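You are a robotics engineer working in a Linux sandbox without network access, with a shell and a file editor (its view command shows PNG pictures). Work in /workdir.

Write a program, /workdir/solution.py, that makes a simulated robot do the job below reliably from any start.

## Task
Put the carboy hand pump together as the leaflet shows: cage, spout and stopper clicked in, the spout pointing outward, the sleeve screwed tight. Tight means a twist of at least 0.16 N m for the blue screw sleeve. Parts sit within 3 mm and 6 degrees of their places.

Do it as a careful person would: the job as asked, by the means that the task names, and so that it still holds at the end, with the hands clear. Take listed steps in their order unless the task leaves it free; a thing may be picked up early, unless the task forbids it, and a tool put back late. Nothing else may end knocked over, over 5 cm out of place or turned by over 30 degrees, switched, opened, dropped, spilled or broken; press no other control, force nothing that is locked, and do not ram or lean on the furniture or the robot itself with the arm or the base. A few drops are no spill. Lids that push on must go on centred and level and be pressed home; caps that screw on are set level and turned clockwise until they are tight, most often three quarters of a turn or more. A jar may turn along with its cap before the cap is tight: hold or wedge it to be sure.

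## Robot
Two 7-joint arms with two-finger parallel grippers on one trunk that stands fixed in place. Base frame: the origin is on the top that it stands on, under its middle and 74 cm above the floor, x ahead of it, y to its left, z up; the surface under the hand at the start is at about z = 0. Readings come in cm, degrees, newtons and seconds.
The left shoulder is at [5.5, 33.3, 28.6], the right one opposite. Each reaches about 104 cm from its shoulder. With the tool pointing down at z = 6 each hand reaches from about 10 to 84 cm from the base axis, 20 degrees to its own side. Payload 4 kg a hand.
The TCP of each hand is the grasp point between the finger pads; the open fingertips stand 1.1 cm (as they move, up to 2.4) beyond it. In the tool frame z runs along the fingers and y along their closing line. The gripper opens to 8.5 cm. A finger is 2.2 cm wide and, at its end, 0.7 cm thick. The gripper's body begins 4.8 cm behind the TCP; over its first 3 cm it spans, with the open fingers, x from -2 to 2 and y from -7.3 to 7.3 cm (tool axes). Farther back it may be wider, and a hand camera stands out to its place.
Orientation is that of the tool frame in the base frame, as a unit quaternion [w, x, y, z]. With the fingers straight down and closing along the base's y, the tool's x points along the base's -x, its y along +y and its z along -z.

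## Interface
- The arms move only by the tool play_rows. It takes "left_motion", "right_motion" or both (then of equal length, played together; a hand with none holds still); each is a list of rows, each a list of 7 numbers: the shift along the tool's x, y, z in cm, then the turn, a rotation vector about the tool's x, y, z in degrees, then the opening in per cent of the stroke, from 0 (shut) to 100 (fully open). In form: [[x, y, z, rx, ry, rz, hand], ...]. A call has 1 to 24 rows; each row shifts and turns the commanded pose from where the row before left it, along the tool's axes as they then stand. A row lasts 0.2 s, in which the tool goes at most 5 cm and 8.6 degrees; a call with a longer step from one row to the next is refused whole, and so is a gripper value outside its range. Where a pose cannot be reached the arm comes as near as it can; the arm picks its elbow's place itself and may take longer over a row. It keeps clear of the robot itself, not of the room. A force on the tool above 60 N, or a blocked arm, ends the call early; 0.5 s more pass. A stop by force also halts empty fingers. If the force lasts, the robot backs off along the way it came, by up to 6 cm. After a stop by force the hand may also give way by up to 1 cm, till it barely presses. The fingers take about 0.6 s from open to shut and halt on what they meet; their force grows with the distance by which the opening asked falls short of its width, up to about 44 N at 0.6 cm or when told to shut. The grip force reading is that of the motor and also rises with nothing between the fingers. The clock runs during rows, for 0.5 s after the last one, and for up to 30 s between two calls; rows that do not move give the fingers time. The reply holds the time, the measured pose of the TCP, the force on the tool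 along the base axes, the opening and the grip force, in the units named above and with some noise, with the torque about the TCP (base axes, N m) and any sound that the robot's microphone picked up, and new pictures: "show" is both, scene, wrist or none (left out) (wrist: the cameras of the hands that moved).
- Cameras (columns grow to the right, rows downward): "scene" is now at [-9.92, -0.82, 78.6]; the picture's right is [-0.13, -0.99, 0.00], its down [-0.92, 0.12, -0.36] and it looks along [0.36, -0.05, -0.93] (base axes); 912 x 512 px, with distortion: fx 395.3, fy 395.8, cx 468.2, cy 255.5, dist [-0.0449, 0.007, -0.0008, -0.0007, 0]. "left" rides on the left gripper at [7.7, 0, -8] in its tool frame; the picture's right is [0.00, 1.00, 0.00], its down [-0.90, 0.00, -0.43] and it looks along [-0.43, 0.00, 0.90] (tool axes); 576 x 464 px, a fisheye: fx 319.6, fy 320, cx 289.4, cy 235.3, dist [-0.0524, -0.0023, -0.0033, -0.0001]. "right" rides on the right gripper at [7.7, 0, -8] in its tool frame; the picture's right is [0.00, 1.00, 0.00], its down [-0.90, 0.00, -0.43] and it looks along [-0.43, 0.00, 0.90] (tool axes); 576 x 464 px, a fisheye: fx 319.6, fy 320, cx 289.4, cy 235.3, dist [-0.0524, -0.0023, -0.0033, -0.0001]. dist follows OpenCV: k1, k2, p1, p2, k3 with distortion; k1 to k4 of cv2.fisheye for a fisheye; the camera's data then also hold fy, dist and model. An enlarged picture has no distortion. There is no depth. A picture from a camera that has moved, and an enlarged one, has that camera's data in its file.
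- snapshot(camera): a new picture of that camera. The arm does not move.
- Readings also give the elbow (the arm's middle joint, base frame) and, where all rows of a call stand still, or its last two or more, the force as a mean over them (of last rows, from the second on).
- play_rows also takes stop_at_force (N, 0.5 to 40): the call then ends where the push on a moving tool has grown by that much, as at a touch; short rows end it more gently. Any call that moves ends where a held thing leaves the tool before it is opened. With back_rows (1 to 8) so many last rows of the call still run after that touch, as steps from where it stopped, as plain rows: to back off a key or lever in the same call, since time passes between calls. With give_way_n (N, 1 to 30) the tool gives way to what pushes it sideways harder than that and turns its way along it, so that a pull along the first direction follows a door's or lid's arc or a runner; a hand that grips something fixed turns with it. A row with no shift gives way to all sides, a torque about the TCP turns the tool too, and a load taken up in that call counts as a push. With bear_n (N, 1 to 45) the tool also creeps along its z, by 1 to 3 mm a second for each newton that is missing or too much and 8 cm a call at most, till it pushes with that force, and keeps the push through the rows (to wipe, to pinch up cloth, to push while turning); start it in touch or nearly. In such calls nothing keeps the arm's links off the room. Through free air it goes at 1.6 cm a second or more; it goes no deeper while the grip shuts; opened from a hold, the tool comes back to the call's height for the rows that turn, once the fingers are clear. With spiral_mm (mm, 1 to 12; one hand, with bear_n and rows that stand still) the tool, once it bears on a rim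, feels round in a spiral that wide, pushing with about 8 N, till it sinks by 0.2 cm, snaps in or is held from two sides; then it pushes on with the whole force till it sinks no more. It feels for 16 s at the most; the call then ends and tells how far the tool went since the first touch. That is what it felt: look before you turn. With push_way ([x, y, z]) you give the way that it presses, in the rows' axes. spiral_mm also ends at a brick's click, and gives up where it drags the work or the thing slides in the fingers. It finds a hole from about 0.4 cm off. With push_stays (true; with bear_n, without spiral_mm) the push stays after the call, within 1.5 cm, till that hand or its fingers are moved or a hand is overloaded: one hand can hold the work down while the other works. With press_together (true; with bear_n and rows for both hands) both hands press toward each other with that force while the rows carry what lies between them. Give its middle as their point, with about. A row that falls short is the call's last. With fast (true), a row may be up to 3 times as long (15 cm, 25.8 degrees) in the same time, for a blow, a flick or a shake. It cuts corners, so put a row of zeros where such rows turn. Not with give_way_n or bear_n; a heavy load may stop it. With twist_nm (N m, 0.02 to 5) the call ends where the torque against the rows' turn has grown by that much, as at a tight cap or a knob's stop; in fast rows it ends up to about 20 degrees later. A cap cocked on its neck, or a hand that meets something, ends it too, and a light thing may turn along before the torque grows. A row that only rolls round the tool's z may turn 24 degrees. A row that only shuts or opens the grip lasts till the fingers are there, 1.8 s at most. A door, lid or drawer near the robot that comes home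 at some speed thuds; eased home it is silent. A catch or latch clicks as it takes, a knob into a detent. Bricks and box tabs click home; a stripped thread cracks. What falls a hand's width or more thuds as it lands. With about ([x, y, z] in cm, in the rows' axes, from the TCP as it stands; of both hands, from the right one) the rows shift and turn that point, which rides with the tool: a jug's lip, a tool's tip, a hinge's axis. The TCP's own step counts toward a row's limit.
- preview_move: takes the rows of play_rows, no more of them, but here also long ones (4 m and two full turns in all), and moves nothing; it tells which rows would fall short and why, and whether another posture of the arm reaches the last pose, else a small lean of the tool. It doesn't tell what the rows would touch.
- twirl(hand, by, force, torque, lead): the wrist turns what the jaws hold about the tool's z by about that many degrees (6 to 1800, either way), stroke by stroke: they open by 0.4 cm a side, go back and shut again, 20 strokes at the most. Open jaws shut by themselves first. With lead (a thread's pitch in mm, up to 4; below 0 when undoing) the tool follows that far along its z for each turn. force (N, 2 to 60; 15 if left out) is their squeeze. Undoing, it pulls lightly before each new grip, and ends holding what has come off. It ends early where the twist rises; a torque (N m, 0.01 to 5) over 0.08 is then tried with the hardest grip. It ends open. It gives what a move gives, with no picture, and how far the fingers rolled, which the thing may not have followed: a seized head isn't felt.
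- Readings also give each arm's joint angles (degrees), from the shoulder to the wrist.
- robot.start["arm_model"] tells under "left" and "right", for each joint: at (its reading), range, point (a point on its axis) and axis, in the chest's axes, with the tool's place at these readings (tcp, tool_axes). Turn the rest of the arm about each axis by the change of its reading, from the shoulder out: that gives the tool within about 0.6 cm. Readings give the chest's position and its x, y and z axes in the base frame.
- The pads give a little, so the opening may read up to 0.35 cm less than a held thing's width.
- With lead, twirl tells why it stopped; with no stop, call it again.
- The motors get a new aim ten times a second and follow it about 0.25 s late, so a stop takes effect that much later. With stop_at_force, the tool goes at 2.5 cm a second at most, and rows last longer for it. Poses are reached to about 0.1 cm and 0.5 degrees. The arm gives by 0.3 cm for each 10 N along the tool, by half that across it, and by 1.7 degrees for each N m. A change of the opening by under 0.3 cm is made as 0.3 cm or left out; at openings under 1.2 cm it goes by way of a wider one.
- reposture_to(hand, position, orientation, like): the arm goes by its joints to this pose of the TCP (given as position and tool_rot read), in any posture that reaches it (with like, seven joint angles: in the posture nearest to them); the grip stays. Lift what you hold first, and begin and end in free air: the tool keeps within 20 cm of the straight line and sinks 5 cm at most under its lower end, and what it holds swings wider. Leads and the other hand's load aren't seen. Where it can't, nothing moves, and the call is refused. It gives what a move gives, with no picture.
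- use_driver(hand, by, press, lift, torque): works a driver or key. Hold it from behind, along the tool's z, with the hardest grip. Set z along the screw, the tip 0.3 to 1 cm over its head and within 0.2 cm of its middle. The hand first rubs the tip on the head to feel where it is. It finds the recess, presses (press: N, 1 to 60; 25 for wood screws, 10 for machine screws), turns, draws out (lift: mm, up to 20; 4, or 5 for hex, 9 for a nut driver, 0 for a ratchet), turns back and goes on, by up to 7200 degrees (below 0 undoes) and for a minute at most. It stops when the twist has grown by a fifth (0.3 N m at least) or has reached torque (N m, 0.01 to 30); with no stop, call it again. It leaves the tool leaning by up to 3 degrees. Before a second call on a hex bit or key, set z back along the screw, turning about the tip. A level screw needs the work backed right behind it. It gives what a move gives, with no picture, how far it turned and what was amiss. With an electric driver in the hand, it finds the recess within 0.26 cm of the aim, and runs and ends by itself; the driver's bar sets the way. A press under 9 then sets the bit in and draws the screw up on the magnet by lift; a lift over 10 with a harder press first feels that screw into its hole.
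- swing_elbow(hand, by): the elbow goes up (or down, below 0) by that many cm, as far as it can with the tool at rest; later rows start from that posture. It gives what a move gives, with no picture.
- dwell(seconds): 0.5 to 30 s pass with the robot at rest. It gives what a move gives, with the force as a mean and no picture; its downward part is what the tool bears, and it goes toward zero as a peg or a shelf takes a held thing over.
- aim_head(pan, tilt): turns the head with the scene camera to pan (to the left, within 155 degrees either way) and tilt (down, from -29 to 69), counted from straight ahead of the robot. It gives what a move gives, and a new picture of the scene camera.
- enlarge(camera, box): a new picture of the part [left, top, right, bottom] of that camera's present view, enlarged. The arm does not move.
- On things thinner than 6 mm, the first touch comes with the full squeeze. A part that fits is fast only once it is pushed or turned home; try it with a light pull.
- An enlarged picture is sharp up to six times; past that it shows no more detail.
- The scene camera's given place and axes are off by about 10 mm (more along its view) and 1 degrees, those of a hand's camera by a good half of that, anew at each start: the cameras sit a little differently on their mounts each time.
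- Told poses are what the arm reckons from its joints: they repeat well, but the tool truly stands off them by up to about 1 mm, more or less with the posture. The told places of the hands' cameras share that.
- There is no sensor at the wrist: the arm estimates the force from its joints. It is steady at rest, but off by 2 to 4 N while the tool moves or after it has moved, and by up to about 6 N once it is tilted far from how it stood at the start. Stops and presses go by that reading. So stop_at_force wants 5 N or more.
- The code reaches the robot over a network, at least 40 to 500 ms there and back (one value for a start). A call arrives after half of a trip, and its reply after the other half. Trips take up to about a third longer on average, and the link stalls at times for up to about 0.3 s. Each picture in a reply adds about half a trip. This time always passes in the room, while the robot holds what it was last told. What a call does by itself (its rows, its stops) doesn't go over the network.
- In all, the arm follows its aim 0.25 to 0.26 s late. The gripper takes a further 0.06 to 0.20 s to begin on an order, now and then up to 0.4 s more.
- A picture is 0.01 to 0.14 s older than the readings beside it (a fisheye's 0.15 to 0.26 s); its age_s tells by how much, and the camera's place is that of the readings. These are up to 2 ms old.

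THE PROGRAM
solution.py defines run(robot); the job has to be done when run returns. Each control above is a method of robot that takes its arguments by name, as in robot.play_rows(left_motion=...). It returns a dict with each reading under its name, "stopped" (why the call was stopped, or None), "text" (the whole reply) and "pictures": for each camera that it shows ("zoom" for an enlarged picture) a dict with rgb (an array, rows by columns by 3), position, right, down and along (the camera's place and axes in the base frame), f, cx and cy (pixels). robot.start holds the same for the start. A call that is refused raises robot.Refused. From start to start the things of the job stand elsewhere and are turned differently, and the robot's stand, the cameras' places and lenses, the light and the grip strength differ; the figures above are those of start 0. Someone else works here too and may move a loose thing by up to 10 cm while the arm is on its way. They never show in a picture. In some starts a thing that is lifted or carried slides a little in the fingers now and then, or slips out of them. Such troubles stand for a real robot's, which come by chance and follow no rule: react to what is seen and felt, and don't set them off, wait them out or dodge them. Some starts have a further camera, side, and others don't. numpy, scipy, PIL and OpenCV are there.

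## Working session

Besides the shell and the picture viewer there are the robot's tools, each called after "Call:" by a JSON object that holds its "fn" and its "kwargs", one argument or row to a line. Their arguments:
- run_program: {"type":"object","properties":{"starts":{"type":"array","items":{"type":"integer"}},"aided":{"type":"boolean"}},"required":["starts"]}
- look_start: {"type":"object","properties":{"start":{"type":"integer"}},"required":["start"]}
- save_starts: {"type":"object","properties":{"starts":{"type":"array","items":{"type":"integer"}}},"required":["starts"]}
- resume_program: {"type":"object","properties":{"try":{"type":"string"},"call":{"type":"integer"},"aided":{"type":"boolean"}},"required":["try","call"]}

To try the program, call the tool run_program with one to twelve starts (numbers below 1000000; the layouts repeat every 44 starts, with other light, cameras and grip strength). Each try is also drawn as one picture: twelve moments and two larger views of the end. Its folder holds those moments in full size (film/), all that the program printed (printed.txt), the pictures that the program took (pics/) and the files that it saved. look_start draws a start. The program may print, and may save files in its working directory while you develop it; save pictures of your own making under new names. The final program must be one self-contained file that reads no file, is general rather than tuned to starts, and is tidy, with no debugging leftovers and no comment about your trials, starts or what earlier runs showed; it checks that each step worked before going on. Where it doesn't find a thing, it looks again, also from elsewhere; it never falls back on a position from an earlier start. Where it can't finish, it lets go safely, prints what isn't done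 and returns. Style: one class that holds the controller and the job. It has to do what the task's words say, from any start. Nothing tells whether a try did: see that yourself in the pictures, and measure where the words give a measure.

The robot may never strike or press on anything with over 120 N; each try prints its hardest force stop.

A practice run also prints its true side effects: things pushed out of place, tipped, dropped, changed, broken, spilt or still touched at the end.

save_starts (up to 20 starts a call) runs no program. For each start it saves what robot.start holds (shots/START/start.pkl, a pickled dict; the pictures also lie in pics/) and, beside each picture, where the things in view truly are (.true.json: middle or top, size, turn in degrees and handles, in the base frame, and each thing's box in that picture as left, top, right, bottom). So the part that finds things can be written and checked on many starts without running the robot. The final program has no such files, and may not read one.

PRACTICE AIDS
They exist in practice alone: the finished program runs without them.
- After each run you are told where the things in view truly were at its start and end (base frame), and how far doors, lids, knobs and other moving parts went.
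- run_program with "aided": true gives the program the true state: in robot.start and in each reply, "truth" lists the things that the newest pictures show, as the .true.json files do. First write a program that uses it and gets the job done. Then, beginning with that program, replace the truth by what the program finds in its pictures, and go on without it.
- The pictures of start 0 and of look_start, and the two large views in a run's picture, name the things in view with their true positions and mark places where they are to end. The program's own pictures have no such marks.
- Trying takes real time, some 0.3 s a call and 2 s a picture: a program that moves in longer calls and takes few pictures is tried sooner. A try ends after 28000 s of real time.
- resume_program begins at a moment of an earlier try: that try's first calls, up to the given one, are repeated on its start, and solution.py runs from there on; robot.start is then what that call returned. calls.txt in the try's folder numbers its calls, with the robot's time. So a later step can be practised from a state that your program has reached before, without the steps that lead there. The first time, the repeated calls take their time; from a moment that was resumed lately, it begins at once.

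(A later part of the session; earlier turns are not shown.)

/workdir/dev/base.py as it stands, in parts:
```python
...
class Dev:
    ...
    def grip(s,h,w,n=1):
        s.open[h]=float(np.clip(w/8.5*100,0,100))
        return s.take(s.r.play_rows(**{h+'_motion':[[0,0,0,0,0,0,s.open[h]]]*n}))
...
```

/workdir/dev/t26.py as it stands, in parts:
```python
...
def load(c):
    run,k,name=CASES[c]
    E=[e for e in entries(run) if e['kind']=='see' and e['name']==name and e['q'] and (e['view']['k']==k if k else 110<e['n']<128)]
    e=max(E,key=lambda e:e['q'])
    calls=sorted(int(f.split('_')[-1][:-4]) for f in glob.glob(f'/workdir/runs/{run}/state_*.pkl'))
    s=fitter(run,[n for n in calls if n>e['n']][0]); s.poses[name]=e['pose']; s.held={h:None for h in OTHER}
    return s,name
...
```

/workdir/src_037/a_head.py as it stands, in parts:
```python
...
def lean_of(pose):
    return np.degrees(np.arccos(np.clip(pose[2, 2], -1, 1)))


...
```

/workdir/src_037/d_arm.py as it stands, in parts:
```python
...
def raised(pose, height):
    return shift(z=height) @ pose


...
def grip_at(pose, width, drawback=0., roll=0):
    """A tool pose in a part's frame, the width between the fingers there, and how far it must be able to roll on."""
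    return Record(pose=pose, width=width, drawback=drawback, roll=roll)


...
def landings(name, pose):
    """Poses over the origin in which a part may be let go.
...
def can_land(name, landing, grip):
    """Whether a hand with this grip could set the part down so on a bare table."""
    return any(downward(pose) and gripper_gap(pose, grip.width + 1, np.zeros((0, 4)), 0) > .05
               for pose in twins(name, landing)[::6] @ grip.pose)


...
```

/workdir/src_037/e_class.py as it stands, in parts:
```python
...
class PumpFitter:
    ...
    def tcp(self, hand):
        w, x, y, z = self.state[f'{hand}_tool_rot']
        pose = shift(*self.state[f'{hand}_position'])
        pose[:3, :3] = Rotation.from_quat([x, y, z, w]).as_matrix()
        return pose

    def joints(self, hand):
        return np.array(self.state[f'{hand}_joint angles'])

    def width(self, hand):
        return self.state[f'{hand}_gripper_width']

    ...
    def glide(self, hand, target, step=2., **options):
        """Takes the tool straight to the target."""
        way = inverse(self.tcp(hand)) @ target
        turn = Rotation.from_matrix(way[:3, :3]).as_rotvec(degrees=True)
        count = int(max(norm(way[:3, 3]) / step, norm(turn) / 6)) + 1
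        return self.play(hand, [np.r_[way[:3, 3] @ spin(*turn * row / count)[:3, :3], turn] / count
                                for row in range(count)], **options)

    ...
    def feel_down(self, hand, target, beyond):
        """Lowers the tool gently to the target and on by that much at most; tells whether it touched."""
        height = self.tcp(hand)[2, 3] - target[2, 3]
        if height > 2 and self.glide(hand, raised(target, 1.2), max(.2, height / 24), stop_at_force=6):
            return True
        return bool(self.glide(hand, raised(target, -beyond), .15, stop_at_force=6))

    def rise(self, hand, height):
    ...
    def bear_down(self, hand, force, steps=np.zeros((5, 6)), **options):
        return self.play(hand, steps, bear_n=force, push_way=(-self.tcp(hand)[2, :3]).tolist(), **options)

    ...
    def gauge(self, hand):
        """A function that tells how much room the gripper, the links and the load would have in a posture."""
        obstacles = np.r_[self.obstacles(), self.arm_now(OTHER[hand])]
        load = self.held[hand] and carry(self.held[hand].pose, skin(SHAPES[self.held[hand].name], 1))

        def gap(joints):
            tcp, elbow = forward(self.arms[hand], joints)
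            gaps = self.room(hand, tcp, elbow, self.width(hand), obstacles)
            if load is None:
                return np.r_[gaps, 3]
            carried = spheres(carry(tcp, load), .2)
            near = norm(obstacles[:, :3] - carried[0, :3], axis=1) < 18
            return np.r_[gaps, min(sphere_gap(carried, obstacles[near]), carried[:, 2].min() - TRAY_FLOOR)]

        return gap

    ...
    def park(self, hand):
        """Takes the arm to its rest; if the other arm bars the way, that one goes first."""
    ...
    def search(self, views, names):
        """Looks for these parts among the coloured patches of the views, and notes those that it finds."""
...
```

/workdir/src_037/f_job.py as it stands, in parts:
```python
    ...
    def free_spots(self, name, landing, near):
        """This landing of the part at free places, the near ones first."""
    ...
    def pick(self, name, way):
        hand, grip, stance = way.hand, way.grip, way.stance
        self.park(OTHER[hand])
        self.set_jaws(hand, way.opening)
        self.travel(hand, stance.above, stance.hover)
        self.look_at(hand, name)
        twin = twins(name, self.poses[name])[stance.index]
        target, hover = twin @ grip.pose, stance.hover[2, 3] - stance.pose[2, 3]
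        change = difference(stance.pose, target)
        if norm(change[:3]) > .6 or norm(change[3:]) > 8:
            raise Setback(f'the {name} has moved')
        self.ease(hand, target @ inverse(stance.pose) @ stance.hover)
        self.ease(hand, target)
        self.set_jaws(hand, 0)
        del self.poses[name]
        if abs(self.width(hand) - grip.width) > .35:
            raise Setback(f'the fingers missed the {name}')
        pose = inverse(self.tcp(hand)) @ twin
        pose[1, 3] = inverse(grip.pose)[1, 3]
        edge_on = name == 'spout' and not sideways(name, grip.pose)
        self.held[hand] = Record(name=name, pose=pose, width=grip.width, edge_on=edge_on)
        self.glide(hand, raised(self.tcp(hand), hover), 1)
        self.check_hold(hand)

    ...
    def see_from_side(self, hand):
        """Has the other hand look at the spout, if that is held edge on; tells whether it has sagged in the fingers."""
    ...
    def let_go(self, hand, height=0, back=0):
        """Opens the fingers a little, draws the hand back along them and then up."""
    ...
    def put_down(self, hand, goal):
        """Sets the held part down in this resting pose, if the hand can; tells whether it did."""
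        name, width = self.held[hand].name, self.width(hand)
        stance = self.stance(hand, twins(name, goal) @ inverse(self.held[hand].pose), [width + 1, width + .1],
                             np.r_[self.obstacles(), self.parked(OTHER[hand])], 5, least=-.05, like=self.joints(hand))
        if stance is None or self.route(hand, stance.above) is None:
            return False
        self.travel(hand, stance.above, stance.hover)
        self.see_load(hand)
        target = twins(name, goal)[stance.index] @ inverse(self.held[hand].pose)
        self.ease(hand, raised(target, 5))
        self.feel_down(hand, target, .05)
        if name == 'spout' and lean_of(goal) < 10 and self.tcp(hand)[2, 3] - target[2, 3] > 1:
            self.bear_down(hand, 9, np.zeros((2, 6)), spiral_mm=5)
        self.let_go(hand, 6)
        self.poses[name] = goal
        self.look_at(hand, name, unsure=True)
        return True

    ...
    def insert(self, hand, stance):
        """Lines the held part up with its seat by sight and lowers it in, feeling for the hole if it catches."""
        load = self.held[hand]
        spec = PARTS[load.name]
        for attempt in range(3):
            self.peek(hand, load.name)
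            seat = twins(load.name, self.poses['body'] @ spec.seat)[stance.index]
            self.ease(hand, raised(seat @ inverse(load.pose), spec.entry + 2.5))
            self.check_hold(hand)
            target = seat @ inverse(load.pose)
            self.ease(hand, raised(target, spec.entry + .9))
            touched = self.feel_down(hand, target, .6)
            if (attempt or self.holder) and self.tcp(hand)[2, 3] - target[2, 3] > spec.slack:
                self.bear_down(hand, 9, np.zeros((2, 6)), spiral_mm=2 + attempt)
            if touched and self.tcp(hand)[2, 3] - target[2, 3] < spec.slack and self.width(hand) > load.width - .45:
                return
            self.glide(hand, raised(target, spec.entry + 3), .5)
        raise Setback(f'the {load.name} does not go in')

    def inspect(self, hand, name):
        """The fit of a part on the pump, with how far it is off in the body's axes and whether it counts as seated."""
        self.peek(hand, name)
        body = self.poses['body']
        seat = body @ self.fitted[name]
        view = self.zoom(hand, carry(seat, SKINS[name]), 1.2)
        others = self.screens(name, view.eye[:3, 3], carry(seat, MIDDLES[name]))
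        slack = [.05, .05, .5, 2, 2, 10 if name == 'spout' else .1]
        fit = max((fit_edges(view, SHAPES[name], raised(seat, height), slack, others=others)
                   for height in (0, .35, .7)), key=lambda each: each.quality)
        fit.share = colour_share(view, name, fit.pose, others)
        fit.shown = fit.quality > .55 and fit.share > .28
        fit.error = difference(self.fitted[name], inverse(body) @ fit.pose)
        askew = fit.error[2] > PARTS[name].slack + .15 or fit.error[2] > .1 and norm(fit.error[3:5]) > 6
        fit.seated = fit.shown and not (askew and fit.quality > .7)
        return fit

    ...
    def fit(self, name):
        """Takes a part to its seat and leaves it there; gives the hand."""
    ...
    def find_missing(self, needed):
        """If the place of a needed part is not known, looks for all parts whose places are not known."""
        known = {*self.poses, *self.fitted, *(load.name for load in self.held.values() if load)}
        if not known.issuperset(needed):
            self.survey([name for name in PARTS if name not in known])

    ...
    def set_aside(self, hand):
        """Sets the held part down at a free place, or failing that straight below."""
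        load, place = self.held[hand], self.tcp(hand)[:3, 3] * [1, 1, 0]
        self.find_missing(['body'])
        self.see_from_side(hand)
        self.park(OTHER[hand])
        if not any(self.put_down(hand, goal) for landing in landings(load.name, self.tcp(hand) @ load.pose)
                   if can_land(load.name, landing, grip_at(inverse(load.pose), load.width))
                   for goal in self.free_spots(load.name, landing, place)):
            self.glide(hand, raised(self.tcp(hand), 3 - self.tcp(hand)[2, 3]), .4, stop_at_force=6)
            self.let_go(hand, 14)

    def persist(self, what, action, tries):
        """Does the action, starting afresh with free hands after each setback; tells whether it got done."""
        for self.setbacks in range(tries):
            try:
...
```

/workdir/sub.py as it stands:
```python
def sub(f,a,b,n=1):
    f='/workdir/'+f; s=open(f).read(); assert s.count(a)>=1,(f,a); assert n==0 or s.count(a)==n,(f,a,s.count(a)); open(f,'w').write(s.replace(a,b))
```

```bash
cd /workdir; sed -n '60,150p' dev/dbg.py | cut -c1-220; python3 - <<'E'
import re,glob
rows=[]
for p in glob.glob('runs/03[0-7]_*/log.txt'):
    L=open(p).read().split('\n')
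    step=''
    for i,l in enumerate(L):
        if 'STEP' in l: step=l.split()[-1]
        if ' glide ' in l and 'STOP' not in l:
            m=re.search(r'off \[([^\]]*)\] F \[([^\]]*)\]',l)
            o=list(map(float,m.group(1).split())); f=list(map(float,m.group(2).split()))
            rows.append((o[2],f[2],p.split('/')[1],step,re.sub(' +',' ',l.strip())))
print(len(rows))
for r in sorted(rows,reverse=True)[:25]: print(*r[2:])
E
```

```text
        s.say('PLAN',name,len(options),p and (p.hand,f'cost {p.cost:.1f} pitch {180-lean_of(p.option.grip.pose):.0f}',p.option.grip.pose[:3,3],None if p.body is None else difference(s.poses['body'],p.body)[[0,1,5]],p.hol
        return p
    def pick(s,name,way):
        s.say('PICK',name,way.hand,f'open {way.opening:.1f} pitch {180-lean_of(way.grip.pose):.0f} lean {180-lean_of(way.stance.pose):.0f}'); super().pick(name,way)
    def put_down(s,hand,goal):
        r=super().put_down(hand,goal)
        if r: s.say('PUT',goal[:3,3],round(lean_of(goal)))
        return r
    def move_pump(s,goal):
        super().move_pump(goal); s.say('MOVED',difference(goal,s.poses['body']))
    def fit_held(s,view,name,pose):
        f=super().fit_held(view,name,pose); I=inverse(view.tcp)
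        s.say(f'held#{view.k}',name,f'w {view.width}',f and (difference(I@pose,I@f.pose),f'q {f.quality:.2f}',s.err(name,f.pose)))
        s.keep('held',name,view,f.pose if f else pose,f); s.log[-1]['prior']=pose
        return f
    def see_from_side(s,hand):
        l=s.held[hand]; T=s.tcp(hand); before=T@l.pose; fits=[]; real=fit_edges
        def spy(*a,**k): fits.append(real(*a,**k)); return fits[-1]
        globals()['fit_edges']=spy
        try: r=super().see_from_side(hand)
        finally: globals()['fit_edges']=real
        if fits:
            f=max(fits,key=lambda f:f.score); s.say(f'SIDE#{s.k}',r,difference(np.eye(4),inverse(before)@f.pose),f'q {f.quality:.2f}',s.err('spout',f.pose),'prior',s.err('spout',before))
            if hasattr(f,'view'): s.keep('side','spout',f.view,f.pose,f); s.log[-1]['prior']=before
        elif l.edge_on: s.say('SIDE none')
        return r
    def glide(s,hand,target,step=2.,**o):
        r=super().glide(hand,target,step,**o); d=difference(target,s.tcp(hand))
        if r or norm(d[:3])>.25 or step<.3: s.say('glide',hand,'STOP' if r else '','off',d[:3],'F',s.force(hand),'w',s.width(hand))
        return r
    def bear_down(s,hand,force,*a,**o):
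        z=s.tcp(hand)[:3,3]; r=super().bear_down(hand,force,*a,**o); s.say('bear',hand,force,o,'moved',s.tcp(hand)[:3,3]-z,'F',s.force(hand),'other',s.force(OTHER[hand])); return r
    def inspect(s,hand,name):
        r=super().inspect(hand,name); t=s.truth.get(name); b=s.true('body')
        if hasattr(r,'view'): s.keep('seat',name,r.view,r.pose,r)
        s.say(f'SEAT#{s.k}',name,r.error,f'q {r.quality:.2f} share {r.share:.2f}',t and ('true',carry(inverse(b),t['centre']),t['tilt'],'yaw',wrap(t['yaw']-s.truth['body']['yaw']),'bodytilt',s.truth['body']['tilt'])); re
    def run_sleeve(s):
        r=super().run_sleeve(); s.say('RUN',r,s.fitted['sleeve'][2,3],s.truth.get('sleeve',{}).get('centre')); return r
    def play(s,hand,steps,**o):
        r=super().play(hand,steps,**o)
        if getattr(s,'winding',0) and len(steps)==1 and steps[0][5]>1: s.winding.append((round(float(steps[0][5])),round(float(s.force(OTHER[hand])@s.poses['body'][:3,1]),1),s.state[hand+'_wrist_torque'][2],s.state[OTHER
        return r
    def wind_up(s,hand):
        s.winding=[0]; r=super().wind_up(hand); s.say('WIND',r,s.winding[1:]); s.winding=0; return r
    def checkpoint(s):
        d={k:v for k,v in vars(s).items() if k not in('robot','t0','state','log','lines','wall','arms')}
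        d['lens']={h:Record(**{k:(v.shape if k=='rgb' else v) for k,v in vars(l).items() if k not in('valid','maps')}) for h,l in s.lens.items()}
        pickle.dump(d,open(f'state_{s.n}.pkl','wb'))
    def step(s,name):
        s.say('STEP',name); s.checkpoint(); super().step(name)
    def get_ready(s):
        if not RESUME: super().get_ready()
    def free_hands(s):
        s.say('SETBACK'); super().free_hands()
import builtins
def run(robot):
    t0=_time.time(); c0=_time.process_time()
    if RESUME:
        st=pickle.loads(zlib.decompress(base64.b64decode(RESUME))); robot.start.setdefault('arm_model',st.pop('arm_model'))
    d=globals().get('Trial',Debug)(robot)
    if RESUME:
        vars(d).update(st); d.k=-1; d.note(robot.start)
        if isinstance(d.clicked,dict): d.clicked={k for k,v in d.clicked.items() if v}
        for l in d.lens.values(): l.rgb=np.zeros(l.rgb,np.float32)
    def pr(*a):
        builtins.print(f'[{d.n}]',*a); d.say('PRINT',*a)
        if sys.exc_info()[0] not in(None,Setback): d.say(traceback.format_exc()[-900:])
    globals()['print']=lambda *a,**k: builtins.print(*a,**k) if k else pr(*a)
    try: d.work()
    except Exception: print(traceback.format_exc()[-900:])
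    d.say('WALL',{k:(n,round(t)) for k,(n,t) in d.wall.items()},'total',round(_time.time()-t0),'cpu',round(_time.process_time()-c0))
    pickle.dump(d.log,open('log.pkl','wb'))
1610
030_start2 spout [407] glide right off [-0.06 -0.03 0.34] F [-0.5 -1.1 -0.8] w 2.23
031_start22 stopper [765] glide right off [0.2 0.02 0.3 ] F [1.6 2.7 7.6] w 2.86
037_start76 stopper [460] glide right off [0.07 0.03 0.28] F [ 0.3 -0.1 -1.6] w 5.96
031_start23 top [445] glide left off [-0.01 -0.04 0.27] F [-2.4 0.2 3.7] w 4.0
031_start7 sleeve [564] glide right off [0.01 0.09 0.26] F [-1.6 1. 3.2] w 5.98
032_start30 stopper [498] glide left off [-0.01 0. 0.26] F [ 0.6 -1.4 -2.7] w 5.99
031_start23 spout [695] glide right off [0.02 0.05 0.25] F [ 0.2 -1.4 2.8] w 1.19
031_start22 stopper [776] glide right off [-0.02 0.02 0.23] F [-3.4 -0.4 5.9] w 1.56
035_start53 spout [419] glide right off [0.01 0.08 0.23] F [ 0.6 -0.5 3.9] w 1.21
033_start33 valve [156] glide left off [ 0.05 -0.06 0.21] F [-0.5 0.4 5.7] w 1.16
033_start35 valve [243] glide right off [0.04 0.05 0.21] F [-1. -2.2 5.3] w 1.21
033_start7 valve [269] glide left off [0.03 0.03 0.21] F [ 0.5 -1.5 3.4] w 1.15
033_start35 valve [273] glide right off [ 0.01 -0.01 0.2 ] F [-0.6 -2.3 4.2] w 1.21
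030_start0 stopper [649] glide left off [ 0.02 -0.02 0.2 ] F [0.5 0. 3.3] w 1.57
033_start30 valve [125] glide left off [ 0.11 -0.04 0.2 ] F [-0.1 -0.3 3.2] w 1.19
033_start39 valve [234] glide left off [ 0.02 -0.05 0.19] F [-0.9 0.9 6.1] w 1.2
033_start39 valve [206] glide left off [ 0.05 -0.02 0.19] F [-0.7 0.7 6.1] w 1.2
033_start30 valve [315] glide left off [ 0.07 -0.05 0.19] F [-0.7 0.4 4.6] w 1.19
033_start28 valve [385] glide left off [ 0.06 -0.06 0.19] F [-0.6 -0.6 4.3] w 1.15
033_start30 valve [379] glide right off [ 0.03 -0.02 0.19] F [-0.4 -4.2 3.7] w 1.19
033_start35 valve [373] glide right off [ 0.02 -0. 0.19] F [-0.9 -1.8 3.2] w 1.21
032_start35 spout [553] glide right off [0.03 0.1 0.19] F [-1.7 1. 2.3] w 1.21
033_start39 valve [321] glide left off [-0.01 -0.04 0.18] F [0. 1. 6.8] w 1.2
033_start33 valve [225] glide left off [ 0.03 -0.03 0.18] F [-0.4 0.8 5.7] w 1.16
033_start34 valve [343] glide left off [-0.04 -0.03 0.18] F [0.7 1.5 5.3] w 1.15
```

```bash
cd /workdir; python3 - <<'E'
import re,glob
for p in sorted(glob.glob('runs/03[3-7]_*/log.txt')):
    L=open(p).read().split('\n')
    step='';out=[]
    for i,l in enumerate(L):
        if 'STEP' in l: step=l.split()[-1]
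        if 'SEAT#' in l: step=''
        if step=='sleeve' and ' glide ' in l:
            m=re.search(r'off \[([^\]]*)\] F \[([^\]]*)\]',l)
            o=list(map(float,m.group(1).split())); f=list(map(float,m.group(2).split()))
            out.append(f"{'S' if 'STOP' in l else '-'}{o[2]:.2f}/{f[2]:.0f}")
    print(p.split('/')[1][2:].replace('_start',':'),*out,end=' | ')
E
```

```text
3:28 | 3:30 | 3:33 | 3:34 | 3:35 | 3:38 | 3:39 | 3:7 | 4:28 S0.59/3 | 4:30 S0.63/0 | 4:34 S0.67/3 | 4:35 S0.67/1 | 4:39 S0.67/2 | 4:7 S0.71/1 | 5:44 S0.68/0 | 5:45 S0.72/2 | 5:46 S0.73/4 | 5:47 | 5:48 S0.66/1 | 5:49 S0.68/0 | 5:50 S0.71/2 | 5:52 S0.65/1 | 5:53 S0.58/2 | 5:54 S0.68/0 | 5:55 S0.68/1 | 5:72 S0.57/0 | 6:47 S0.69/1 | 6:51 S0.64/2 | 6:56 S0.67/-1 | 6:57 S0.64/2 | 6:58 S0.67/3 | 6:59 S0.72/0 | 6:60 S0.63/-1 | 6:61 S0.74/1 | 6:62 S0.65/0 | 6:63 S0.65/-0 | 6:64 S0.63/1 | 6:83 S0.68/1 | 7:65 S0.68/1 | 7:66 S0.66/3 | 7:67 S0.71/2 | 7:68 S0.65/0 | 7:69 S0.60/2 | 7:70 S0.63/0 | 7:71 S0.60/2 | 7:73 S0.67/0 | 7:74 S0.62/-1 | 7:75 S0.63/2 | 7:76 S0.71/1 | 7:83 S0.73/0 | 
```

```bash
cd /workdir; cat > e1.py <<'E'
from sub import sub
sub('src/e_class.py', """        return bool(self.glide(hand, raised(target, -beyond), .15, stop_at_force=6))
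""", """        stopped = self.glide(hand, raised(target, -beyond), .15, stop_at_force=6)
        return bool(stopped) or self.height_over(hand, target) + beyond > .3
""")
sub('src/e_class.py', """        height = self.tcp(hand)[2, 3] - target[2, 3]
        if height > 2""", """        height = self.height_over(hand, target)
        if height > 2""")
sub('src/e_class.py', """    def joints(self, hand):
""", """    def height_over(self, hand, target):
        return self.tcp(hand)[2, 3] - target[2, 3]

    def joints(self, hand):
""")
sub('src/f_job.py', "lean_of(goal) < 10 and self.tcp(hand)[2, 3] - target[2, 3] > 1:", "lean_of(goal) < 10 and self.height_over(hand, target) > 1:")
sub('src/f_job.py', """        load = self.held[hand]
        spec = PARTS[load.name]
        for attempt in range(3):""", """        load, snaps = self.held[hand], self.snaps
        spec = PARTS[load.name]
        for attempt in range(3):""")
sub('src/f_job.py', """            if (attempt or self.holder) and self.tcp(hand)[2, 3] - target[2, 3] > spec.slack:
                self.bear_down(hand, 9, np.zeros((2, 6)), spiral_mm=2 + attempt)
            if touched and self.tcp(hand)[2, 3] - target[2, 3] < spec.slack and self.width(hand) > load.width - .45:
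                return
""", """            on_thread = load.name == 'sleeve' and self.height_over(hand, target) < 1.5
            if (attempt or self.holder or on_thread) and self.height_over(hand, target) > spec.slack:
                self.bear_down(hand, 9, np.zeros((2, 6)), spiral_mm=2 + attempt)
            down = touched and self.height_over(hand, target) < spec.slack and self.width(hand) > load.width - .45
            if down or on_thread or self.snaps > snaps:
                return
""")
sub('src/f_job.py', """        fit.seated = fit.shown and not (askew and fit.quality > .7)
""", """        fit.seated = fit.shown and not (askew and fit.quality > .7 and name != 'sleeve')
""")
sub('src/f_job.py', "width=grip.width, edge_on=edge_on)", "width=grip.width, edge_on=edge_on, landings=0)")
sub('src/f_job.py', """        load, place = self.held[hand], self.tcp(hand)[:3, 3] * [1, 1, 0]
        self.find_missing(['body'])
        self.see_from_side(hand)
        self.park(OTHER[hand])
        if not any(self.put_down(hand, goal) for landing in landings(load.name, self.tcp(hand) @ load.pose)
                   if can_land(load.name, landing, grip_at(inverse(load.pose), load.width))
                   for goal in self.free_spots(load.name, landing, place)):
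            self.glide(hand, raised(self.tcp(hand), 3 - self.tcp(hand)[2, 3]), .4, stop_at_force=6)
            self.let_go(hand, 14)
""", """        load, place = self.held[hand], self.tcp(hand)[:3, 3] * [1, 1, 0]
        load.landings += 1
        if load.landings < 3:
            self.find_missing(['body'])
            self.see_from_side(hand)
            self.park(OTHER[hand])
            if any(self.put_down(hand, goal) for landing in landings(load.name, self.tcp(hand) @ load.pose)
                   if can_land(load.name, landing, grip_at(inverse(load.pose), load.width))
                   for goal in self.free_spots(load.name, landing, place)):
                return
        self.glide(hand, raised(self.tcp(hand), 3 - self.tcp(hand)[2, 3]), .4, stop_at_force=6)
        self.let_go(hand, 14)
""")
E
python3 e1.py; grep -n "Record(name" src/*.py dev/*.py | cut -c1-160; cat src/*.py | awk 'length>120'; sed -n '218,306p' src/e_class.py; sed -n '440,500p' runs/038_start40/calls.txt | awk '{printf "%s %s %s; ", $1,$2,$4}'; grep -n -i refus runs/038_start40/calls.txt
```

```text
src/e_class.py:545:                        found.append(Record(name=name, pose=fit.pose, points=seen[-1], merit=merit))
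src/f_job.py:162:        self.held[hand] = Record(name=name, pose=pose, width=grip.width, edge_on=edge_on, landings=0)
dev/t17.py:8:    s.held[hand]=Record(name='stopper',pose=inverse(g.pose),width=1.6)
dev/t34.py:6:s.held[hand]=Record(name='spout',pose=inverse(p.option.grip.pose),width=1.2,edge_on=True); del s.poses['spout']
            if stance:
                options.append((stance.cost + norm(self.tcp(hand)[:3, 3] - stance.pose[:3, 3]) / 40, hand, stance))
        return min(options)[1:] if options else None

    def gauge(self, hand):
        """A function that tells how much room the gripper, the links and the load would have in a posture."""
        obstacles = np.r_[self.obstacles(), self.arm_now(OTHER[hand])]
        load = self.held[hand] and carry(self.held[hand].pose, skin(SHAPES[self.held[hand].name], 1))

        def gap(joints):
            tcp, elbow = forward(self.arms[hand], joints)
            gaps = self.room(hand, tcp, elbow, self.width(hand), obstacles)
            if load is None:
                return np.r_[gaps, 3]
            carried = spheres(carry(tcp, load), .2)
            near = norm(obstacles[:, :3] - carried[0, :3], axis=1) < 18
            return np.r_[gaps, min(sphere_gap(carried, obstacles[near]), carried[:, 2].min() - TRAY_FLOOR)]

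        return gap

    def route(self, hand, goal):
        """Postures by way of which the arm gets to the goal posture in free air; None if there are none."""
        arm, start, gap = self.arms[hand], self.joints(hand), self.gauge(hand)
        ends = [forward(arm, joints)[0] for joints in (start, goal)]
        tight = [gap(joints) - [.2, .6, .2] for joints in (start, goal)]

        def roomy(joints):
            away = [ramp(norm(forward(arm, joints)[0][:3, 3] - end[:3, 3]), 5, 13) for end in ends]
            return (gap(joints) > np.minimum((tight + np.outer(away, [1.3, 0, 1.3])).min(0), [1.3, .8, 1.3])).all()

        def free(first, second):
            count = int(joint_distance(first, second) / 2.5) + 2
            shares = 1 - np.random.default_rng(0).permutation(count) / count
            return all(roomy(first + share * (second - first)) for share in shares)

        options = [[]]
        for height in (4, 8, 14, 22, 30):
            level = min(end[2, 3] for end in ends) + height
            vias = [self.posture_near(hand, raised(end, level - end[2, 3]), like)
                    for end, like in zip(ends, (start, goal)) if level > end[2, 3] + 1]
            options.append([via for via in vias if via is not None])
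        options += [[*vias[:1], self.rest(hand), *vias[1:]] for vias in options[1:4]]
        for vias in options:
            path = [start, *vias, goal]
            if all(free(*leg) for leg in zip(path, path[1:])):
                return path
        return explore(arm, start, goal, sum(options, []), free)

    def travel(self, hand, goal, pose=None):
        """Takes the arm to the goal posture in short hops; pose is the exact place of the tool there."""
        arm, path = self.arms[hand], self.route(hand, goal)
        if path is None:
            self.barred[hand].append(goal)
            raise Setback(f'no free way for the {hand} arm')
        hops = []
        for first, second in zip(path, path[1:]):
            distance = norm(difference(forward(arm, first)[0], forward(arm, second)[0])[:3])
            count = int(max(distance / 16, (abs(second - first) / [30, 30, 40, 30, 50, 40, 70]).max())) + 1
            hops += list(np.linspace(first, second, count + 1)[1:])
        for joints in hops[:-1]:
            self.hop(hand, joints)
        self.hop(hand, goal, pose)

    def hop(self, hand, joints, pose=None, splits=2):
        """Takes the arm to a posture near by; if that is refused, in smaller parts."""
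        pose = forward(self.arms[hand], joints)[0] if pose is None else pose
        x, y, z, w = Rotation.from_matrix(pose[:3, :3]).as_quat().tolist()
        try:
            reply = self.call('reposture_to', hand=hand, position=pose[:3, 3].tolist(), orientation=[w, x, y, z],
                              like=joints.tolist())
        except Setback:
            if not splits:
                raise
            self.hop(hand, (self.joints(hand) + joints) / 2, None, splits - 1)
            self.hop(hand, joints, pose, splits - 1)
        else:
            if reply['stopped']:
                raise Setback(f'the {hand} arm was stopped: {reply["stopped"]}')

    def park(self, hand):
        """Takes the arm to its rest; if the other arm bars the way, that one goes first."""
        if abs(self.joints(hand) - self.rest(hand)).max() < 12:
            return
        try:
            self.travel(hand, self.rest(hand))
        except Setback:
            for each in OTHER[hand], hand:
                self.travel(each, self.rest(each))

440 961.3 play_rows; 441 961.7 enlarge; 442 964.5 reposture_to; 443 966.5 reposture_to; 444 969.9 reposture_to; 445 973.1 reposture_to; 446 976.4 reposture_to; 447 979.7 reposture_to; 448 983.0 reposture_to; 449 986.3 reposture_to; 450 989.5 reposture_to; 451 991.5 reposture_to; 452 993.4 reposture_to; 453 993.8 enlarge; 454 995.1 play_rows; 455 999.7 play_rows; 456 1002.5 play_rows; 457 1003.9 play_rows; 458 1005.5 play_rows; 459 1005.9 enlarge; 460 1037.6 play_rows; 461 1039.7 reposture_to; 462 1041.4 reposture_to; 463 1043.0 reposture_to; 464 1044.9 play_rows; 465 1046.1 play_rows; 466 1047.7 reposture_to; 467 1050.7 reposture_to; 468 1053.7 reposture_to; 469 1056.7 reposture_to; 470 1059.6 reposture_to; 471 1062.7 reposture_to; 472 1065.0 reposture_to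; 473 1067.3 reposture_to; 474 1068.9 play_rows; 475 1069.3 enlarge; 476 1100.9 play_rows; 477 1103.0 reposture_to; 478 1106.3 reposture_to; 479 1109.5 reposture_to; 480 1110.9 reposture_to; 481 1111.2 enlarge; 482 1112.9 play_rows; 483 1115.7 play_rows; 484 1117.5 play_rows; 485 1118.6 play_rows; 486 1124.2 play_rows; 487 1125.4 play_rows; 488 1127.0 play_rows; 489 1128.4 play_rows; 490 1130.0 play_rows; 491 1130.4 enlarge; 492 1136.0 play_rows; 493 1137.5 reposture_to; 494 1141.8 reposture_to; 495 1146.1 reposture_to; 496 1150.4 reposture_to; 497 1152.5 reposture_to; 498 1152.8 enlarge; 499 1154.0 play_rows; 500 1156.5 play_rows; 
```

```bash
cd /workdir; sed -i 's/edge_on=edge_on, landings=0)/edge_on=edge_on, tries=0)/; s/load\.landings/load.tries/' src/f_job.py; python3 mk.py; cd dev; time python3 smoke.py sleeve 032_start39 2>&1 | tail -30
```

```text
  peek sleeve [-2.5  3.5] 0.0;  peek sleeve [-0. -0.] 0.0;  peek sleeve [0.  3.5] 0.0;032_start39 sleeve 4 s
  side [ 16.23 -15.55   9.21];  peek spout [ 0.  -3.5] 0.0;  peek spout [0. 0.] 0.0;032_start39 spout 3 s
  peek stopper [-2.5 -3.5] 0.0;  peek stopper [-2.5 -3.5] 0.0;032_start39 stopper 42 s
real	0m50.309s
user	0m50.399s
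sys	0m0.048s
```

Call:
{"fn": "run_program", "kwargs": {
  "starts": [116,127,139,160,171,84,85,86,87,88,89,90],
  "aided": true
}}

```text
start 116: the program ran to its end; ended at 1431 s after 730 calls; force stops 0; side effects: none; picture: runs/042_start116/film.png
truly, at the start (base frame, cm): hand pump body middle [51.2, -4.5, 3.7], turned -175.0 degrees; red mushroom valve middle [28.5, -5.7, 1.4], turned 76.0 degrees; pale blue bellows middle [20.9, -2.8, 2.7], turned -105.0 degrees; white push top middle [70.2, -8.8, 2.3], turned 134.0 degrees; white valve cage middle [22.7, 5.1, 1.7], turned 47.0 degrees; blue screw sleeve middle [66.3, 4.8, 3.1], turned 64.0 degrees; white spout middle [76.5, 0.1, 4.6], turned 89.0 degrees; red vent stopper middle [72.0, -2.4, 1.2], turned -158.0 degrees; hand pump leaflet middle [44.0, 24.8, 13.3], turned -2.0 degrees; valve parts tray middle [25.8, -3.8, 0.7], turned -10.0 degrees; spout parts tray middle [71.7, -1.0, 2.5], turned -1.0 degrees
truly, at the end (base frame, cm): hand pump body middle [52.5, -6.0, 3.7], turned -55.0 degrees; pale blue bellows middle [52.3, -5.7, 8.3], turned -126.0 degrees; white push top middle [52.3, -5.6, 11.7], turned 31.0 degrees; white valve cage middle [52.3, -5.7, 7.3], turned 97.0 degrees; blue screw sleeve middle [52.3, -5.7, 8.7], turned 99.0 degrees; white spout middle [57.2, -12.7, 8.5], turned -55.0 degrees; red vent stopper middle [49.5, -1.7, 5.8], turned 143.0 degrees; hand pump leaflet middle [44.0, 24.8, 13.3], turned -2.0 degrees; carboy pump middle [14.0, 63.0, 26.7], slid to -0.0 (shut 0.0, open 3.0)
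truly, parts that move: carboy pump slides from 0 (shut) to 30 (open) mm: -0 at the start, -0 to -0 on the way, -0 at the end
[103] valve: the valve has moved
[446] spout: the spout is not where it was
[730] The pump is put together.

start 127: the program ran to its end; ended at 1014 s after 525 calls; force stops 0; side effects: none; picture: runs/042_start127/film.png
truly, at the start (base frame, cm): hand pump body middle [48.7, 8.1, 3.7], turned 180.0 degrees; red mushroom valve middle [64.4, 11.8, 1.4], turned 32.0 degrees; pale blue bellows middle [71.3, 7.8, 2.7], turned 120.0 degrees; white push top middle [28.2, 12.0, 2.3], turned 172.0 degrees; white valve cage middle [67.9, 0.2, 1.7], turned -140.0 degrees; blue screw sleeve middle [26.5, 1.6, 3.1], turned -23.0 degrees; white spout middle [18.5, 5.5, 4.6], turned -98.0 degrees; red vent stopper middle [23.5, 13.6, 1.2], turned -142.0 degrees; hand pump leaflet middle [54.9, -20.1, 13.3], turned -176.0 degrees; valve parts tray middle [70.9, 10.7, 0.7], turned -157.0 degrees; spout parts tray middle [23.4, 6.1, 2.5], turned 172.0 degrees
truly, at the end (base frame, cm): hand pump body middle [48.4, 7.4, 3.7], turned -122.0 degrees; pale blue bellows middle [48.6, 7.7, 8.3], turned 44.0 degrees; white push top middle [48.6, 7.7, 11.7], turned 23.0 degrees; white valve cage middle [48.6, 7.7, 7.3], turned -80.0 degrees; blue screw sleeve middle [48.6, 7.7, 8.7], turned 61.0 degrees; white spout middle [44.1, 0.4, 8.5], turned -122.0 degrees; red vent stopper middle [51.2, 11.9, 5.8], turned 69.0 degrees; hand pump leaflet middle [54.9, -20.1, 13.3], turned -176.0 degrees; spout parts tray middle [23.4, 6.0, 2.5], turned 172.0 degrees
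[196] top: the fingers missed the top
[525] The pump is put together.

start 139: the program ran to its end; ended at 1166 s after 519 calls; force stops 0; side effects: none; picture: runs/042_start139/film.png
truly, at the start (base frame, cm): hand pump body middle [46.4, -4.2, 3.7], turned -56.0 degrees; red mushroom valve middle [26.7, -8.3, 1.4], turned 160.0 degrees; pale blue bellows middle [29.0, -2.3, 2.7], turned -5.0 degrees; white push top middle [66.2, -2.7, 2.3], turned -91.0 degrees; white valve cage middle [21.9, 8.1, 1.7], turned -37.0 degrees; blue screw sleeve middle [64.3, 7.5, 3.1], turned 144.0 degrees; white spout middle [73.8, -0.9, 4.6], turned 83.0 degrees; red vent stopper middle [71.4, -7.2, 1.2], turned -77.0 degrees; hand pump leaflet middle [44.9, 23.6, 13.3], turned 0.0 degrees; valve parts tray middle [27.0, -0.6, 0.7], turned -4.0 degrees; spout parts tray middle [68.9, -1.5, 2.5], turned -6.0 degrees
truly, at the end (base frame, cm): hand pump body middle [46.7, -6.1, 3.7], turned -38.0 degrees; red mushroom valve middle [46.3, -5.9, 7.1], turned -102.0 degrees; pale blue bellows middle [46.3, -6.0, 8.3], turned 164.0 degrees; white push top middle [46.3, -6.0, 11.7], turned 21.0 degrees; white valve cage middle [46.4, -5.9, 7.3], turned -163.0 degrees; blue screw sleeve middle [46.4, -5.9, 8.7], turned -179.0 degrees; white spout middle [53.1, -11.2, 8.5], turned -38.0 degrees; red vent stopper middle [42.5, -2.9, 5.8], turned 176.0 degrees; hand pump leaflet middle [44.9, 23.6, 13.3], turned 0.0 degrees; carboy pump middle [14.0, 63.0, 26.7], slid to -0.0 (shut 0.0, open 3.0)
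truly, parts that move: carboy pump slides from 0 (shut) to 30 (open) mm: -0 at the start, -0 to -0 on the way, -0 at the end
[519] The pump is put together.

start 160: the program ran to its end; ended at 1276 s after 610 calls; force stops 0; side effects: none; picture: runs/042_start160/film.png
truly, at the start (base frame, cm): hand pump body middle [51.2, -4.5, 3.7], turned -175.0 degrees; red mushroom valve middle [28.5, -5.7, 1.4], turned 76.0 degrees; pale blue bellows middle [20.9, -2.8, 2.7], turned -105.0 degrees; white push top middle [70.2, -8.8, 2.3], turned 134.0 degrees; white valve cage middle [22.7, 5.1, 1.7], turned 47.0 degrees; blue screw sleeve middle [66.4, 4.8, 3.1], turned 64.0 degrees; white spout middle [76.5, 0.0, 4.6], turned 89.0 degrees; red vent stopper middle [72.0, -2.5, 1.2], turned -158.0 degrees; hand pump leaflet middle [44.0, 24.8, 13.3], turned -2.0 degrees; valve parts tray middle [25.8, -3.8, 0.7], turned -10.0 degrees; spout parts tray middle [71.7, -1.1, 2.5], turned -1.0 degrees
truly, at the end (base frame, cm): hand pump body middle [51.7, -5.2, 3.7], turned -44.0 degrees; white push top middle [51.3, -4.9, 11.7], turned 14.0 degrees; blue screw sleeve middle [51.4, -4.9, 8.7], turned -100.0 degrees; white spout middle [57.6, -10.8, 8.5], turned -44.0 degrees; red vent stopper middle [47.8, -1.5, 5.8], turned 161.0 degrees; hand pump leaflet middle [44.0, 24.8, 13.3], turned -2.0 degrees; carboy pump middle [14.0, 63.0, 26.7], slid to -0.0 (shut 0.0, open 3.0)
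truly, parts that move: carboy pump slides from 0 (shut) to 30 (open) mm: -0 at the start, -0 to -0 on the way, -0 at the end
[377] spout: the spout is not where it was
[610] The pump is put together.

start 171: the program ran to its end; ended at 1068 s after 555 calls; force stops 0; side effects: none; picture: runs/042_start171/film.png
truly, at the start (base frame, cm): hand pump body middle [48.7, 8.1, 3.7], turned 180.0 degrees; red mushroom valve middle [64.4, 11.8, 1.4], turned 32.0 degrees; pale blue bellows middle [71.3, 7.8, 2.7], turned 120.0 degrees; white push top middle [28.2, 12.0, 2.3], turned 172.0 degrees; white valve cage middle [67.9, 0.2, 1.7], turned -140.0 degrees; blue screw sleeve middle [26.5, 1.6, 3.1], turned -23.0 degrees; white spout middle [18.5, 5.5, 4.6], turned -98.0 degrees; red vent stopper middle [23.5, 13.6, 1.2], turned -142.0 degrees; hand pump leaflet middle [54.9, -20.1, 13.3], turned -176.0 degrees; valve parts tray middle [70.9, 10.7, 0.7], turned -157.0 degrees; spout parts tray middle [23.4, 6.1, 2.5], turned 172.0 degrees
truly, at the end (base frame, cm): hand pump body middle [48.4, 7.9, 3.7], turned -118.0 degrees; pale blue bellows middle [48.5, 8.3, 8.3], turned 45.0 degrees; white push top middle [48.6, 8.3, 11.7], turned -7.0 degrees; white valve cage middle [48.6, 8.3, 7.3], turned -49.0 degrees; blue screw sleeve middle [48.6, 8.3, 8.7], turned 99.0 degrees; white spout middle [44.5, 0.7, 8.5], turned -118.0 degrees; red vent stopper middle [50.9, 12.6, 5.8], turned 74.0 degrees; hand pump leaflet middle [54.9, -20.1, 13.3], turned -176.0 degrees; spout parts tray middle [23.4, 6.1, 2.5], turned 172.0 degrees
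[555] The pump is put together.

start 84: the program ran to its end; ended at 1212 s after 585 calls; force stops 0; side effects: none; picture: runs/042_start84/film.png
truly, at the start (base frame, cm): hand pump body middle [24.6, -9.6, 3.7], turned -36.0 degrees; red mushroom valve middle [28.4, 15.9, 1.4], turned -5.0 degrees; pale blue bellows middle [27.6, 5.2, 2.7], turned 56.0 degrees; white push top middle [18.5, -30.9, 2.3], turned -94.0 degrees; white valve cage middle [16.3, 16.6, 1.7], turned -103.0 degrees; blue screw sleeve middle [33.1, -30.8, 3.1], turned -111.0 degrees; white spout middle [25.7, -40.2, 4.6], turned -4.0 degrees; red vent stopper middle [16.7, -36.4, 1.2], turned 7.0 degrees; hand pump leaflet middle [48.8, -7.0, 13.3], turned -89.0 degrees; spout parts tray middle [24.7, -35.4, 2.5], turned -94.0 degrees; carboy pump middle [88.0, 21.0, 26.7], slid to -0.0 (shut 0.0, open 3.0); valve parts tray middle [23.9, 11.3, 0.7], turned -85.0 degrees
truly, at the end (base frame, cm): hand pump body middle [28.7, -8.5, 3.7], turned 74.0 degrees; red mushroom valve middle [28.7, -8.9, 7.1], turned -171.0 degrees; pale blue bellows middle [28.7, -8.8, 8.3], turned 39.0 degrees; white push top middle [28.7, -8.8, 11.7], turned 11.0 degrees; white valve cage middle [28.6, -8.9, 7.3], turned -90.0 degrees; blue screw sleeve middle [28.6, -8.9, 8.7], turned 144.0 degrees; white spout middle [31.0, -0.6, 8.5], turned 74.0 degrees; red vent stopper middle [27.3, -13.6, 5.8], turned -47.0 degrees; spout parts tray middle [24.7, -35.4, 2.5], turned -94.0 degrees; valve parts tray middle [23.9, 11.3, 0.7], turned -85.0 degrees; hand pump leaflet middle [48.8, -7.0, 13.3], turned -89.0 degrees
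truly, parts that move: carboy pump slides from 0 (shut) to 30 (open) mm: -0 at the start, -0 to -0 on the way, -0 at the end
[157] bellows: the bellows has moved
[477] stopper: reposture_to was refused: it found no way there; nothing moved
[585] The pump is put together.

start 85: the program ran to its end; ended at 983 s after 470 calls; force stops 0; side effects: none; picture: runs/042_start85/film.png
truly, at the start (base frame, cm): hand pump body middle [25.5, -7.7, 3.7], turned 111.0 degrees; red mushroom valve middle [22.5, 9.3, 1.4], turned -50.0 degrees; pale blue bellows middle [33.3, 10.5, 2.7], turned 92.0 degrees; white push top middle [23.2, -29.7, 2.3], turned 18.0 degrees; white valve cage middle [23.5, 19.3, 1.7], turned 73.0 degrees; blue screw sleeve middle [33.1, -26.1, 3.1], turned -62.0 degrees; white spout middle [30.2, -34.5, 4.6], turned 11.0 degrees; red vent stopper middle [21.1, -36.2, 1.6], turned -79.0 degrees; hand pump leaflet middle [55.1, -9.0, 13.3], turned -90.0 degrees; spout parts tray middle [28.1, -30.0, 2.5], turned -79.0 degrees; valve parts tray middle [25.7, 13.0, 0.7], turned -96.0 degrees
truly, at the end (base frame, cm): hand pump body middle [25.7, -7.0, 3.7], turned 148.0 degrees; red mushroom valve middle [26.0, -7.3, 7.1], turned 3.0 degrees; pale blue bellows middle [26.0, -7.2, 8.3], turned -91.0 degrees; white push top middle [25.9, -7.3, 11.7], turned 14.0 degrees; white valve cage middle [26.0, -7.2, 7.3], turned -80.0 degrees; blue screw sleeve middle [26.0, -7.2, 8.7], turned 55.0 degrees; white spout middle [18.8, -2.7, 8.5], turned 148.0 degrees; red vent stopper middle [30.1, -9.9, 5.8], turned -82.0 degrees; spout parts tray middle [28.1, -30.0, 2.5], turned -79.0 degrees; valve parts tray middle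 [25.7, 13.0, 0.7], turned -96.0 degrees
truly, parts that move: brown mailer left inner wall turns from 90 (shut) to 0 (open) degrees: 0 at the start, 0 to 0 on the way, 0 at the end
[470] The pump is put together.

start 86: the program ran to its end; ended at 1035 s after 538 calls; force stops 0; side effects: none; picture: runs/042_start86/film.png
truly, at the start (base frame, cm): hand pump body middle [30.6, 0.3, 3.7], turned 128.0 degrees; red mushroom valve middle [25.6, 20.4, 1.4], turned -33.0 degrees; pale blue bellows middle [35.4, 16.4, 2.7], turned 145.0 degrees; white push top middle [22.2, -18.4, 2.3], turned -25.0 degrees; white valve cage middle [21.2, 19.3, 1.7], turned -82.0 degrees; blue screw sleeve middle [31.3, -24.6, 3.1], turned 171.0 degrees; white spout middle [31.3, -30.7, 4.6], turned -3.0 degrees; red vent stopper middle [24.1, -25.4, 1.2], turned 53.0 degrees; hand pump leaflet middle [54.0, -2.0, 13.3], turned -90.0 degrees; valve parts tray middle [30.0, 21.0, 0.7], turned -90.0 degrees; spout parts tray middle [30.4, -25.8, 2.5], turned -93.0 degrees
truly, at the end (base frame, cm): hand pump body middle [31.4, 0.6, 3.7], turned 76.0 degrees; red mushroom valve middle [31.3, 0.2, 7.1], turned -93.0 degrees; pale blue bellows middle [31.3, 0.2, 8.3], turned 74.0 degrees; white push top middle [31.3, 0.3, 11.7], turned -124.0 degrees; white valve cage middle [31.3, 0.2, 7.3], turned -110.0 degrees; blue screw sleeve middle [31.3, 0.2, 8.7], turned 83.0 degrees; white spout middle [33.3, 8.5, 8.5], turned 76.0 degrees; red vent stopper middle [30.1, -4.6, 5.8], turned -90.0 degrees; spout parts tray middle [30.4, -25.8, 2.5], turned -93.0 degrees; valve parts tray middle [30.0, 21.0, 0.7], turned -90.0 degrees
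[538] The pump is put together.

start 87: the program ran to its end; ended at 1053 s after 534 calls; force stops 0; side effects: none; picture: runs/042_start87/film.png
truly, at the start (base frame, cm): hand pump body middle [23.5, -4.5, 3.7], turned 22.0 degrees; red mushroom valve middle [26.7, 16.2, 1.4], turned 178.0 degrees; pale blue bellows middle [32.6, 16.0, 2.7], turned 162.0 degrees; white push top middle [24.3, -19.3, 2.3], turned 176.0 degrees; white valve cage middle [27.6, 25.7, 1.7], turned -29.0 degrees; blue screw sleeve middle [36.5, -22.4, 3.1], turned -91.0 degrees; white spout middle [31.1, -31.0, 4.6], turned -1.0 degrees; red vent stopper middle [20.9, -26.0, 1.2], turned 179.0 degrees; hand pump leaflet middle [54.9, 1.6, 13.3], turned -85.0 degrees; valve parts tray middle [28.1, 21.7, 0.7], turned -93.0 degrees; spout parts tray middle [30.0, -26.1, 2.5], turned -91.0 degrees
truly, at the end (base frame, cm): hand pump body middle [23.7, -4.5, 3.7], turned 79.0 degrees; red mushroom valve middle [23.6, -4.8, 7.1], turned -90.0 degrees; pale blue bellows middle [23.6, -4.8, 8.3], turned 92.0 degrees; white push top middle [23.6, -4.9, 11.7], turned -46.0 degrees; white valve cage middle [23.6, -4.9, 7.3], turned 125.0 degrees; blue screw sleeve middle [23.6, -4.9, 8.7], turned -72.0 degrees; white spout middle [25.3, 3.5, 8.5], turned 79.0 degrees; red vent stopper middle [22.7, -9.7, 5.8], turned -65.0 degrees; spout parts tray middle [30.0, -26.1, 2.5], turned -91.0 degrees; valve parts tray middle [28.1, 21.7, 0.7], turned -93.0 degrees
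[534] The pump is put together.

start 88: the program ran to its end; ended at 1103 s after 568 calls; force stops 0; side effects: none; picture: runs/042_start88/film.png
truly, at the start (base frame, cm): hand pump body middle [19.0, 7.8, 3.7], turned -25.0 degrees; red mushroom valve middle [29.6, 32.5, 1.4], turned -9.0 degrees; pale blue bellows middle [17.7, 27.6, 2.7], turned 82.0 degrees; white push top middle [16.1, -15.3, 2.3], turned 162.0 degrees; white valve cage middle [24.2, 21.7, 1.7], turned -35.0 degrees; blue screw sleeve middle [26.5, -15.3, 3.1], turned -169.0 degrees; white spout middle [25.4, -23.4, 4.6], turned -2.0 degrees; red vent stopper middle [31.9, -25.2, 1.2], turned 130.0 degrees; hand pump leaflet middle [49.1, 3.1, 13.3], turned -89.0 degrees; valve parts tray middle [25.2, 28.2, 0.7], turned -89.0 degrees; spout parts tray middle [24.3, -18.5, 2.5], turned -92.0 degrees
truly, at the end (base frame, cm): hand pump body middle [19.1, 7.7, 3.7], turned -13.0 degrees; red mushroom valve middle [18.8, 7.8, 7.1], turned -67.0 degrees; pale blue bellows middle [18.8, 7.7, 8.3], turned 84.0 degrees; white push top middle [18.7, 7.8, 11.7], turned -31.0 degrees; white valve cage middle [18.8, 7.8, 7.3], turned -121.0 degrees; blue screw sleeve middle [18.8, 7.8, 8.7], turned 14.0 degrees; white spout middle [27.1, 5.9, 8.5], turned -13.0 degrees; red vent stopper middle [14.0, 8.8, 5.8], turned 155.0 degrees; valve parts tray middle [25.2, 28.2, 0.7], turned -89.0 degrees; spout parts tray middle [24.3, -18.5, 2.5], turned -92.0 degrees
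[568] The pump is put together.

start 89: the program ran to its end; ended at 1623 s after 703 calls; force stops 0; side effects: none; picture: runs/042_start89/film.png
truly, at the start (base frame, cm): hand pump body middle [29.2, -6.9, 3.7], turned -37.0 degrees; red mushroom valve middle [27.8, 19.8, 1.4], turned 105.0 degrees; pale blue bellows middle [21.3, 10.9, 2.7], turned 36.0 degrees; white push top middle [22.2, -26.6, 2.3], turned 89.0 degrees; white valve cage middle [30.4, 10.0, 1.7], turned 71.0 degrees; blue screw sleeve middle [38.0, -25.4, 3.1], turned 179.0 degrees; white spout middle [31.0, -35.7, 4.6], turned -2.0 degrees; red vent stopper middle [30.2, -25.5, 1.2], turned -106.0 degrees; hand pump leaflet middle [54.5, -7.7, 13.3], turned -92.0 degrees; spout parts tray middle [29.9, -30.9, 2.5], turned -92.0 degrees; valve parts tray middle [22.6, 13.7, 0.7], turned -84.0 degrees
truly, at the end (base frame, cm): hand pump body middle [29.7, -6.0, 3.7], turned 74.0 degrees; white push top middle [29.7, -6.4, 11.7], turned 176.0 degrees; blue screw sleeve middle [29.6, -6.4, 8.7], turned 117.0 degrees; white spout middle [31.9, 1.9, 8.5], turned 75.0 degrees; red vent stopper middle [28.3, -11.1, 5.8], turned -41.0 degrees; spout parts tray middle [29.3, -31.1, 2.5], turned -91.0 degrees; valve parts tray middle [22.6, 13.7, 0.7], turned -84.0 degrees
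[84] valve: the valve is not where it was
[464] spout: the spout has slipped
[703] The pump is put together.

start 90: the program ran to its end; ended at 1058 s after 504 calls; force stops 0; side effects: none; picture: runs/042_start90/film.png
truly, at the start (base frame, cm): hand pump body middle [29.5, -3.5, 3.7], turned 151.0 degrees; red mushroom valve middle [31.3, 14.3, 1.4], turned -67.0 degrees; pale blue bellows middle [31.6, 22.6, 2.7], turned 124.0 degrees; white push top middle [21.9, -26.0, 2.3], turned -78.0 degrees; white valve cage middle [21.6, 18.8, 1.7], turned -68.0 degrees; blue screw sleeve middle [32.9, -26.5, 3.1], turned -74.0 degrees; white spout middle [31.2, -33.1, 4.6], turned 12.0 degrees; red vent stopper middle [22.1, -34.9, 1.6], turned -78.0 degrees; hand pump leaflet middle [54.3, -8.1, 13.3], turned -88.0 degrees; valve parts tray middle [27.8, 17.7, 0.7], turned -88.0 degrees; spout parts tray middle [29.0, -28.6, 2.5], turned -78.0 degrees
truly, at the end (base frame, cm): hand pump body middle [30.3, -2.7, 3.7], turned 88.0 degrees; red mushroom valve middle [30.3, -3.0, 7.1], turned 125.0 degrees; pale blue bellows middle [30.2, -3.1, 8.3], turned -118.0 degrees; white push top middle [30.2, -3.0, 11.7], turned -169.0 degrees; white valve cage middle [30.3, -3.0, 7.3], turned -56.0 degrees; blue screw sleeve middle [30.3, -3.0, 8.7], turned -53.0 degrees; white spout middle [30.6, 5.5, 8.5], turned 88.0 degrees; red vent stopper middle [30.2, -7.9, 5.8], turned -136.0 degrees; spout parts tray middle [29.0, -28.6, 2.5], turned -78.0 degrees; valve parts tray middle [27.8, 17.7, 0.7], turned -88.0 degrees
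truly, parts that move: brown mailer lid turns from 90 (shut) to 0 (open) degrees: -0 at the start, -0 to -0 on the way, -0 at the end; brown mailer tuck flap turns from 90 (shut) to 0 (open) degrees: -0 at the start, -0 to -0 on the way, -0 at the end
[209] sleeve: the sleeve has moved
[504] The pump is put together.
```

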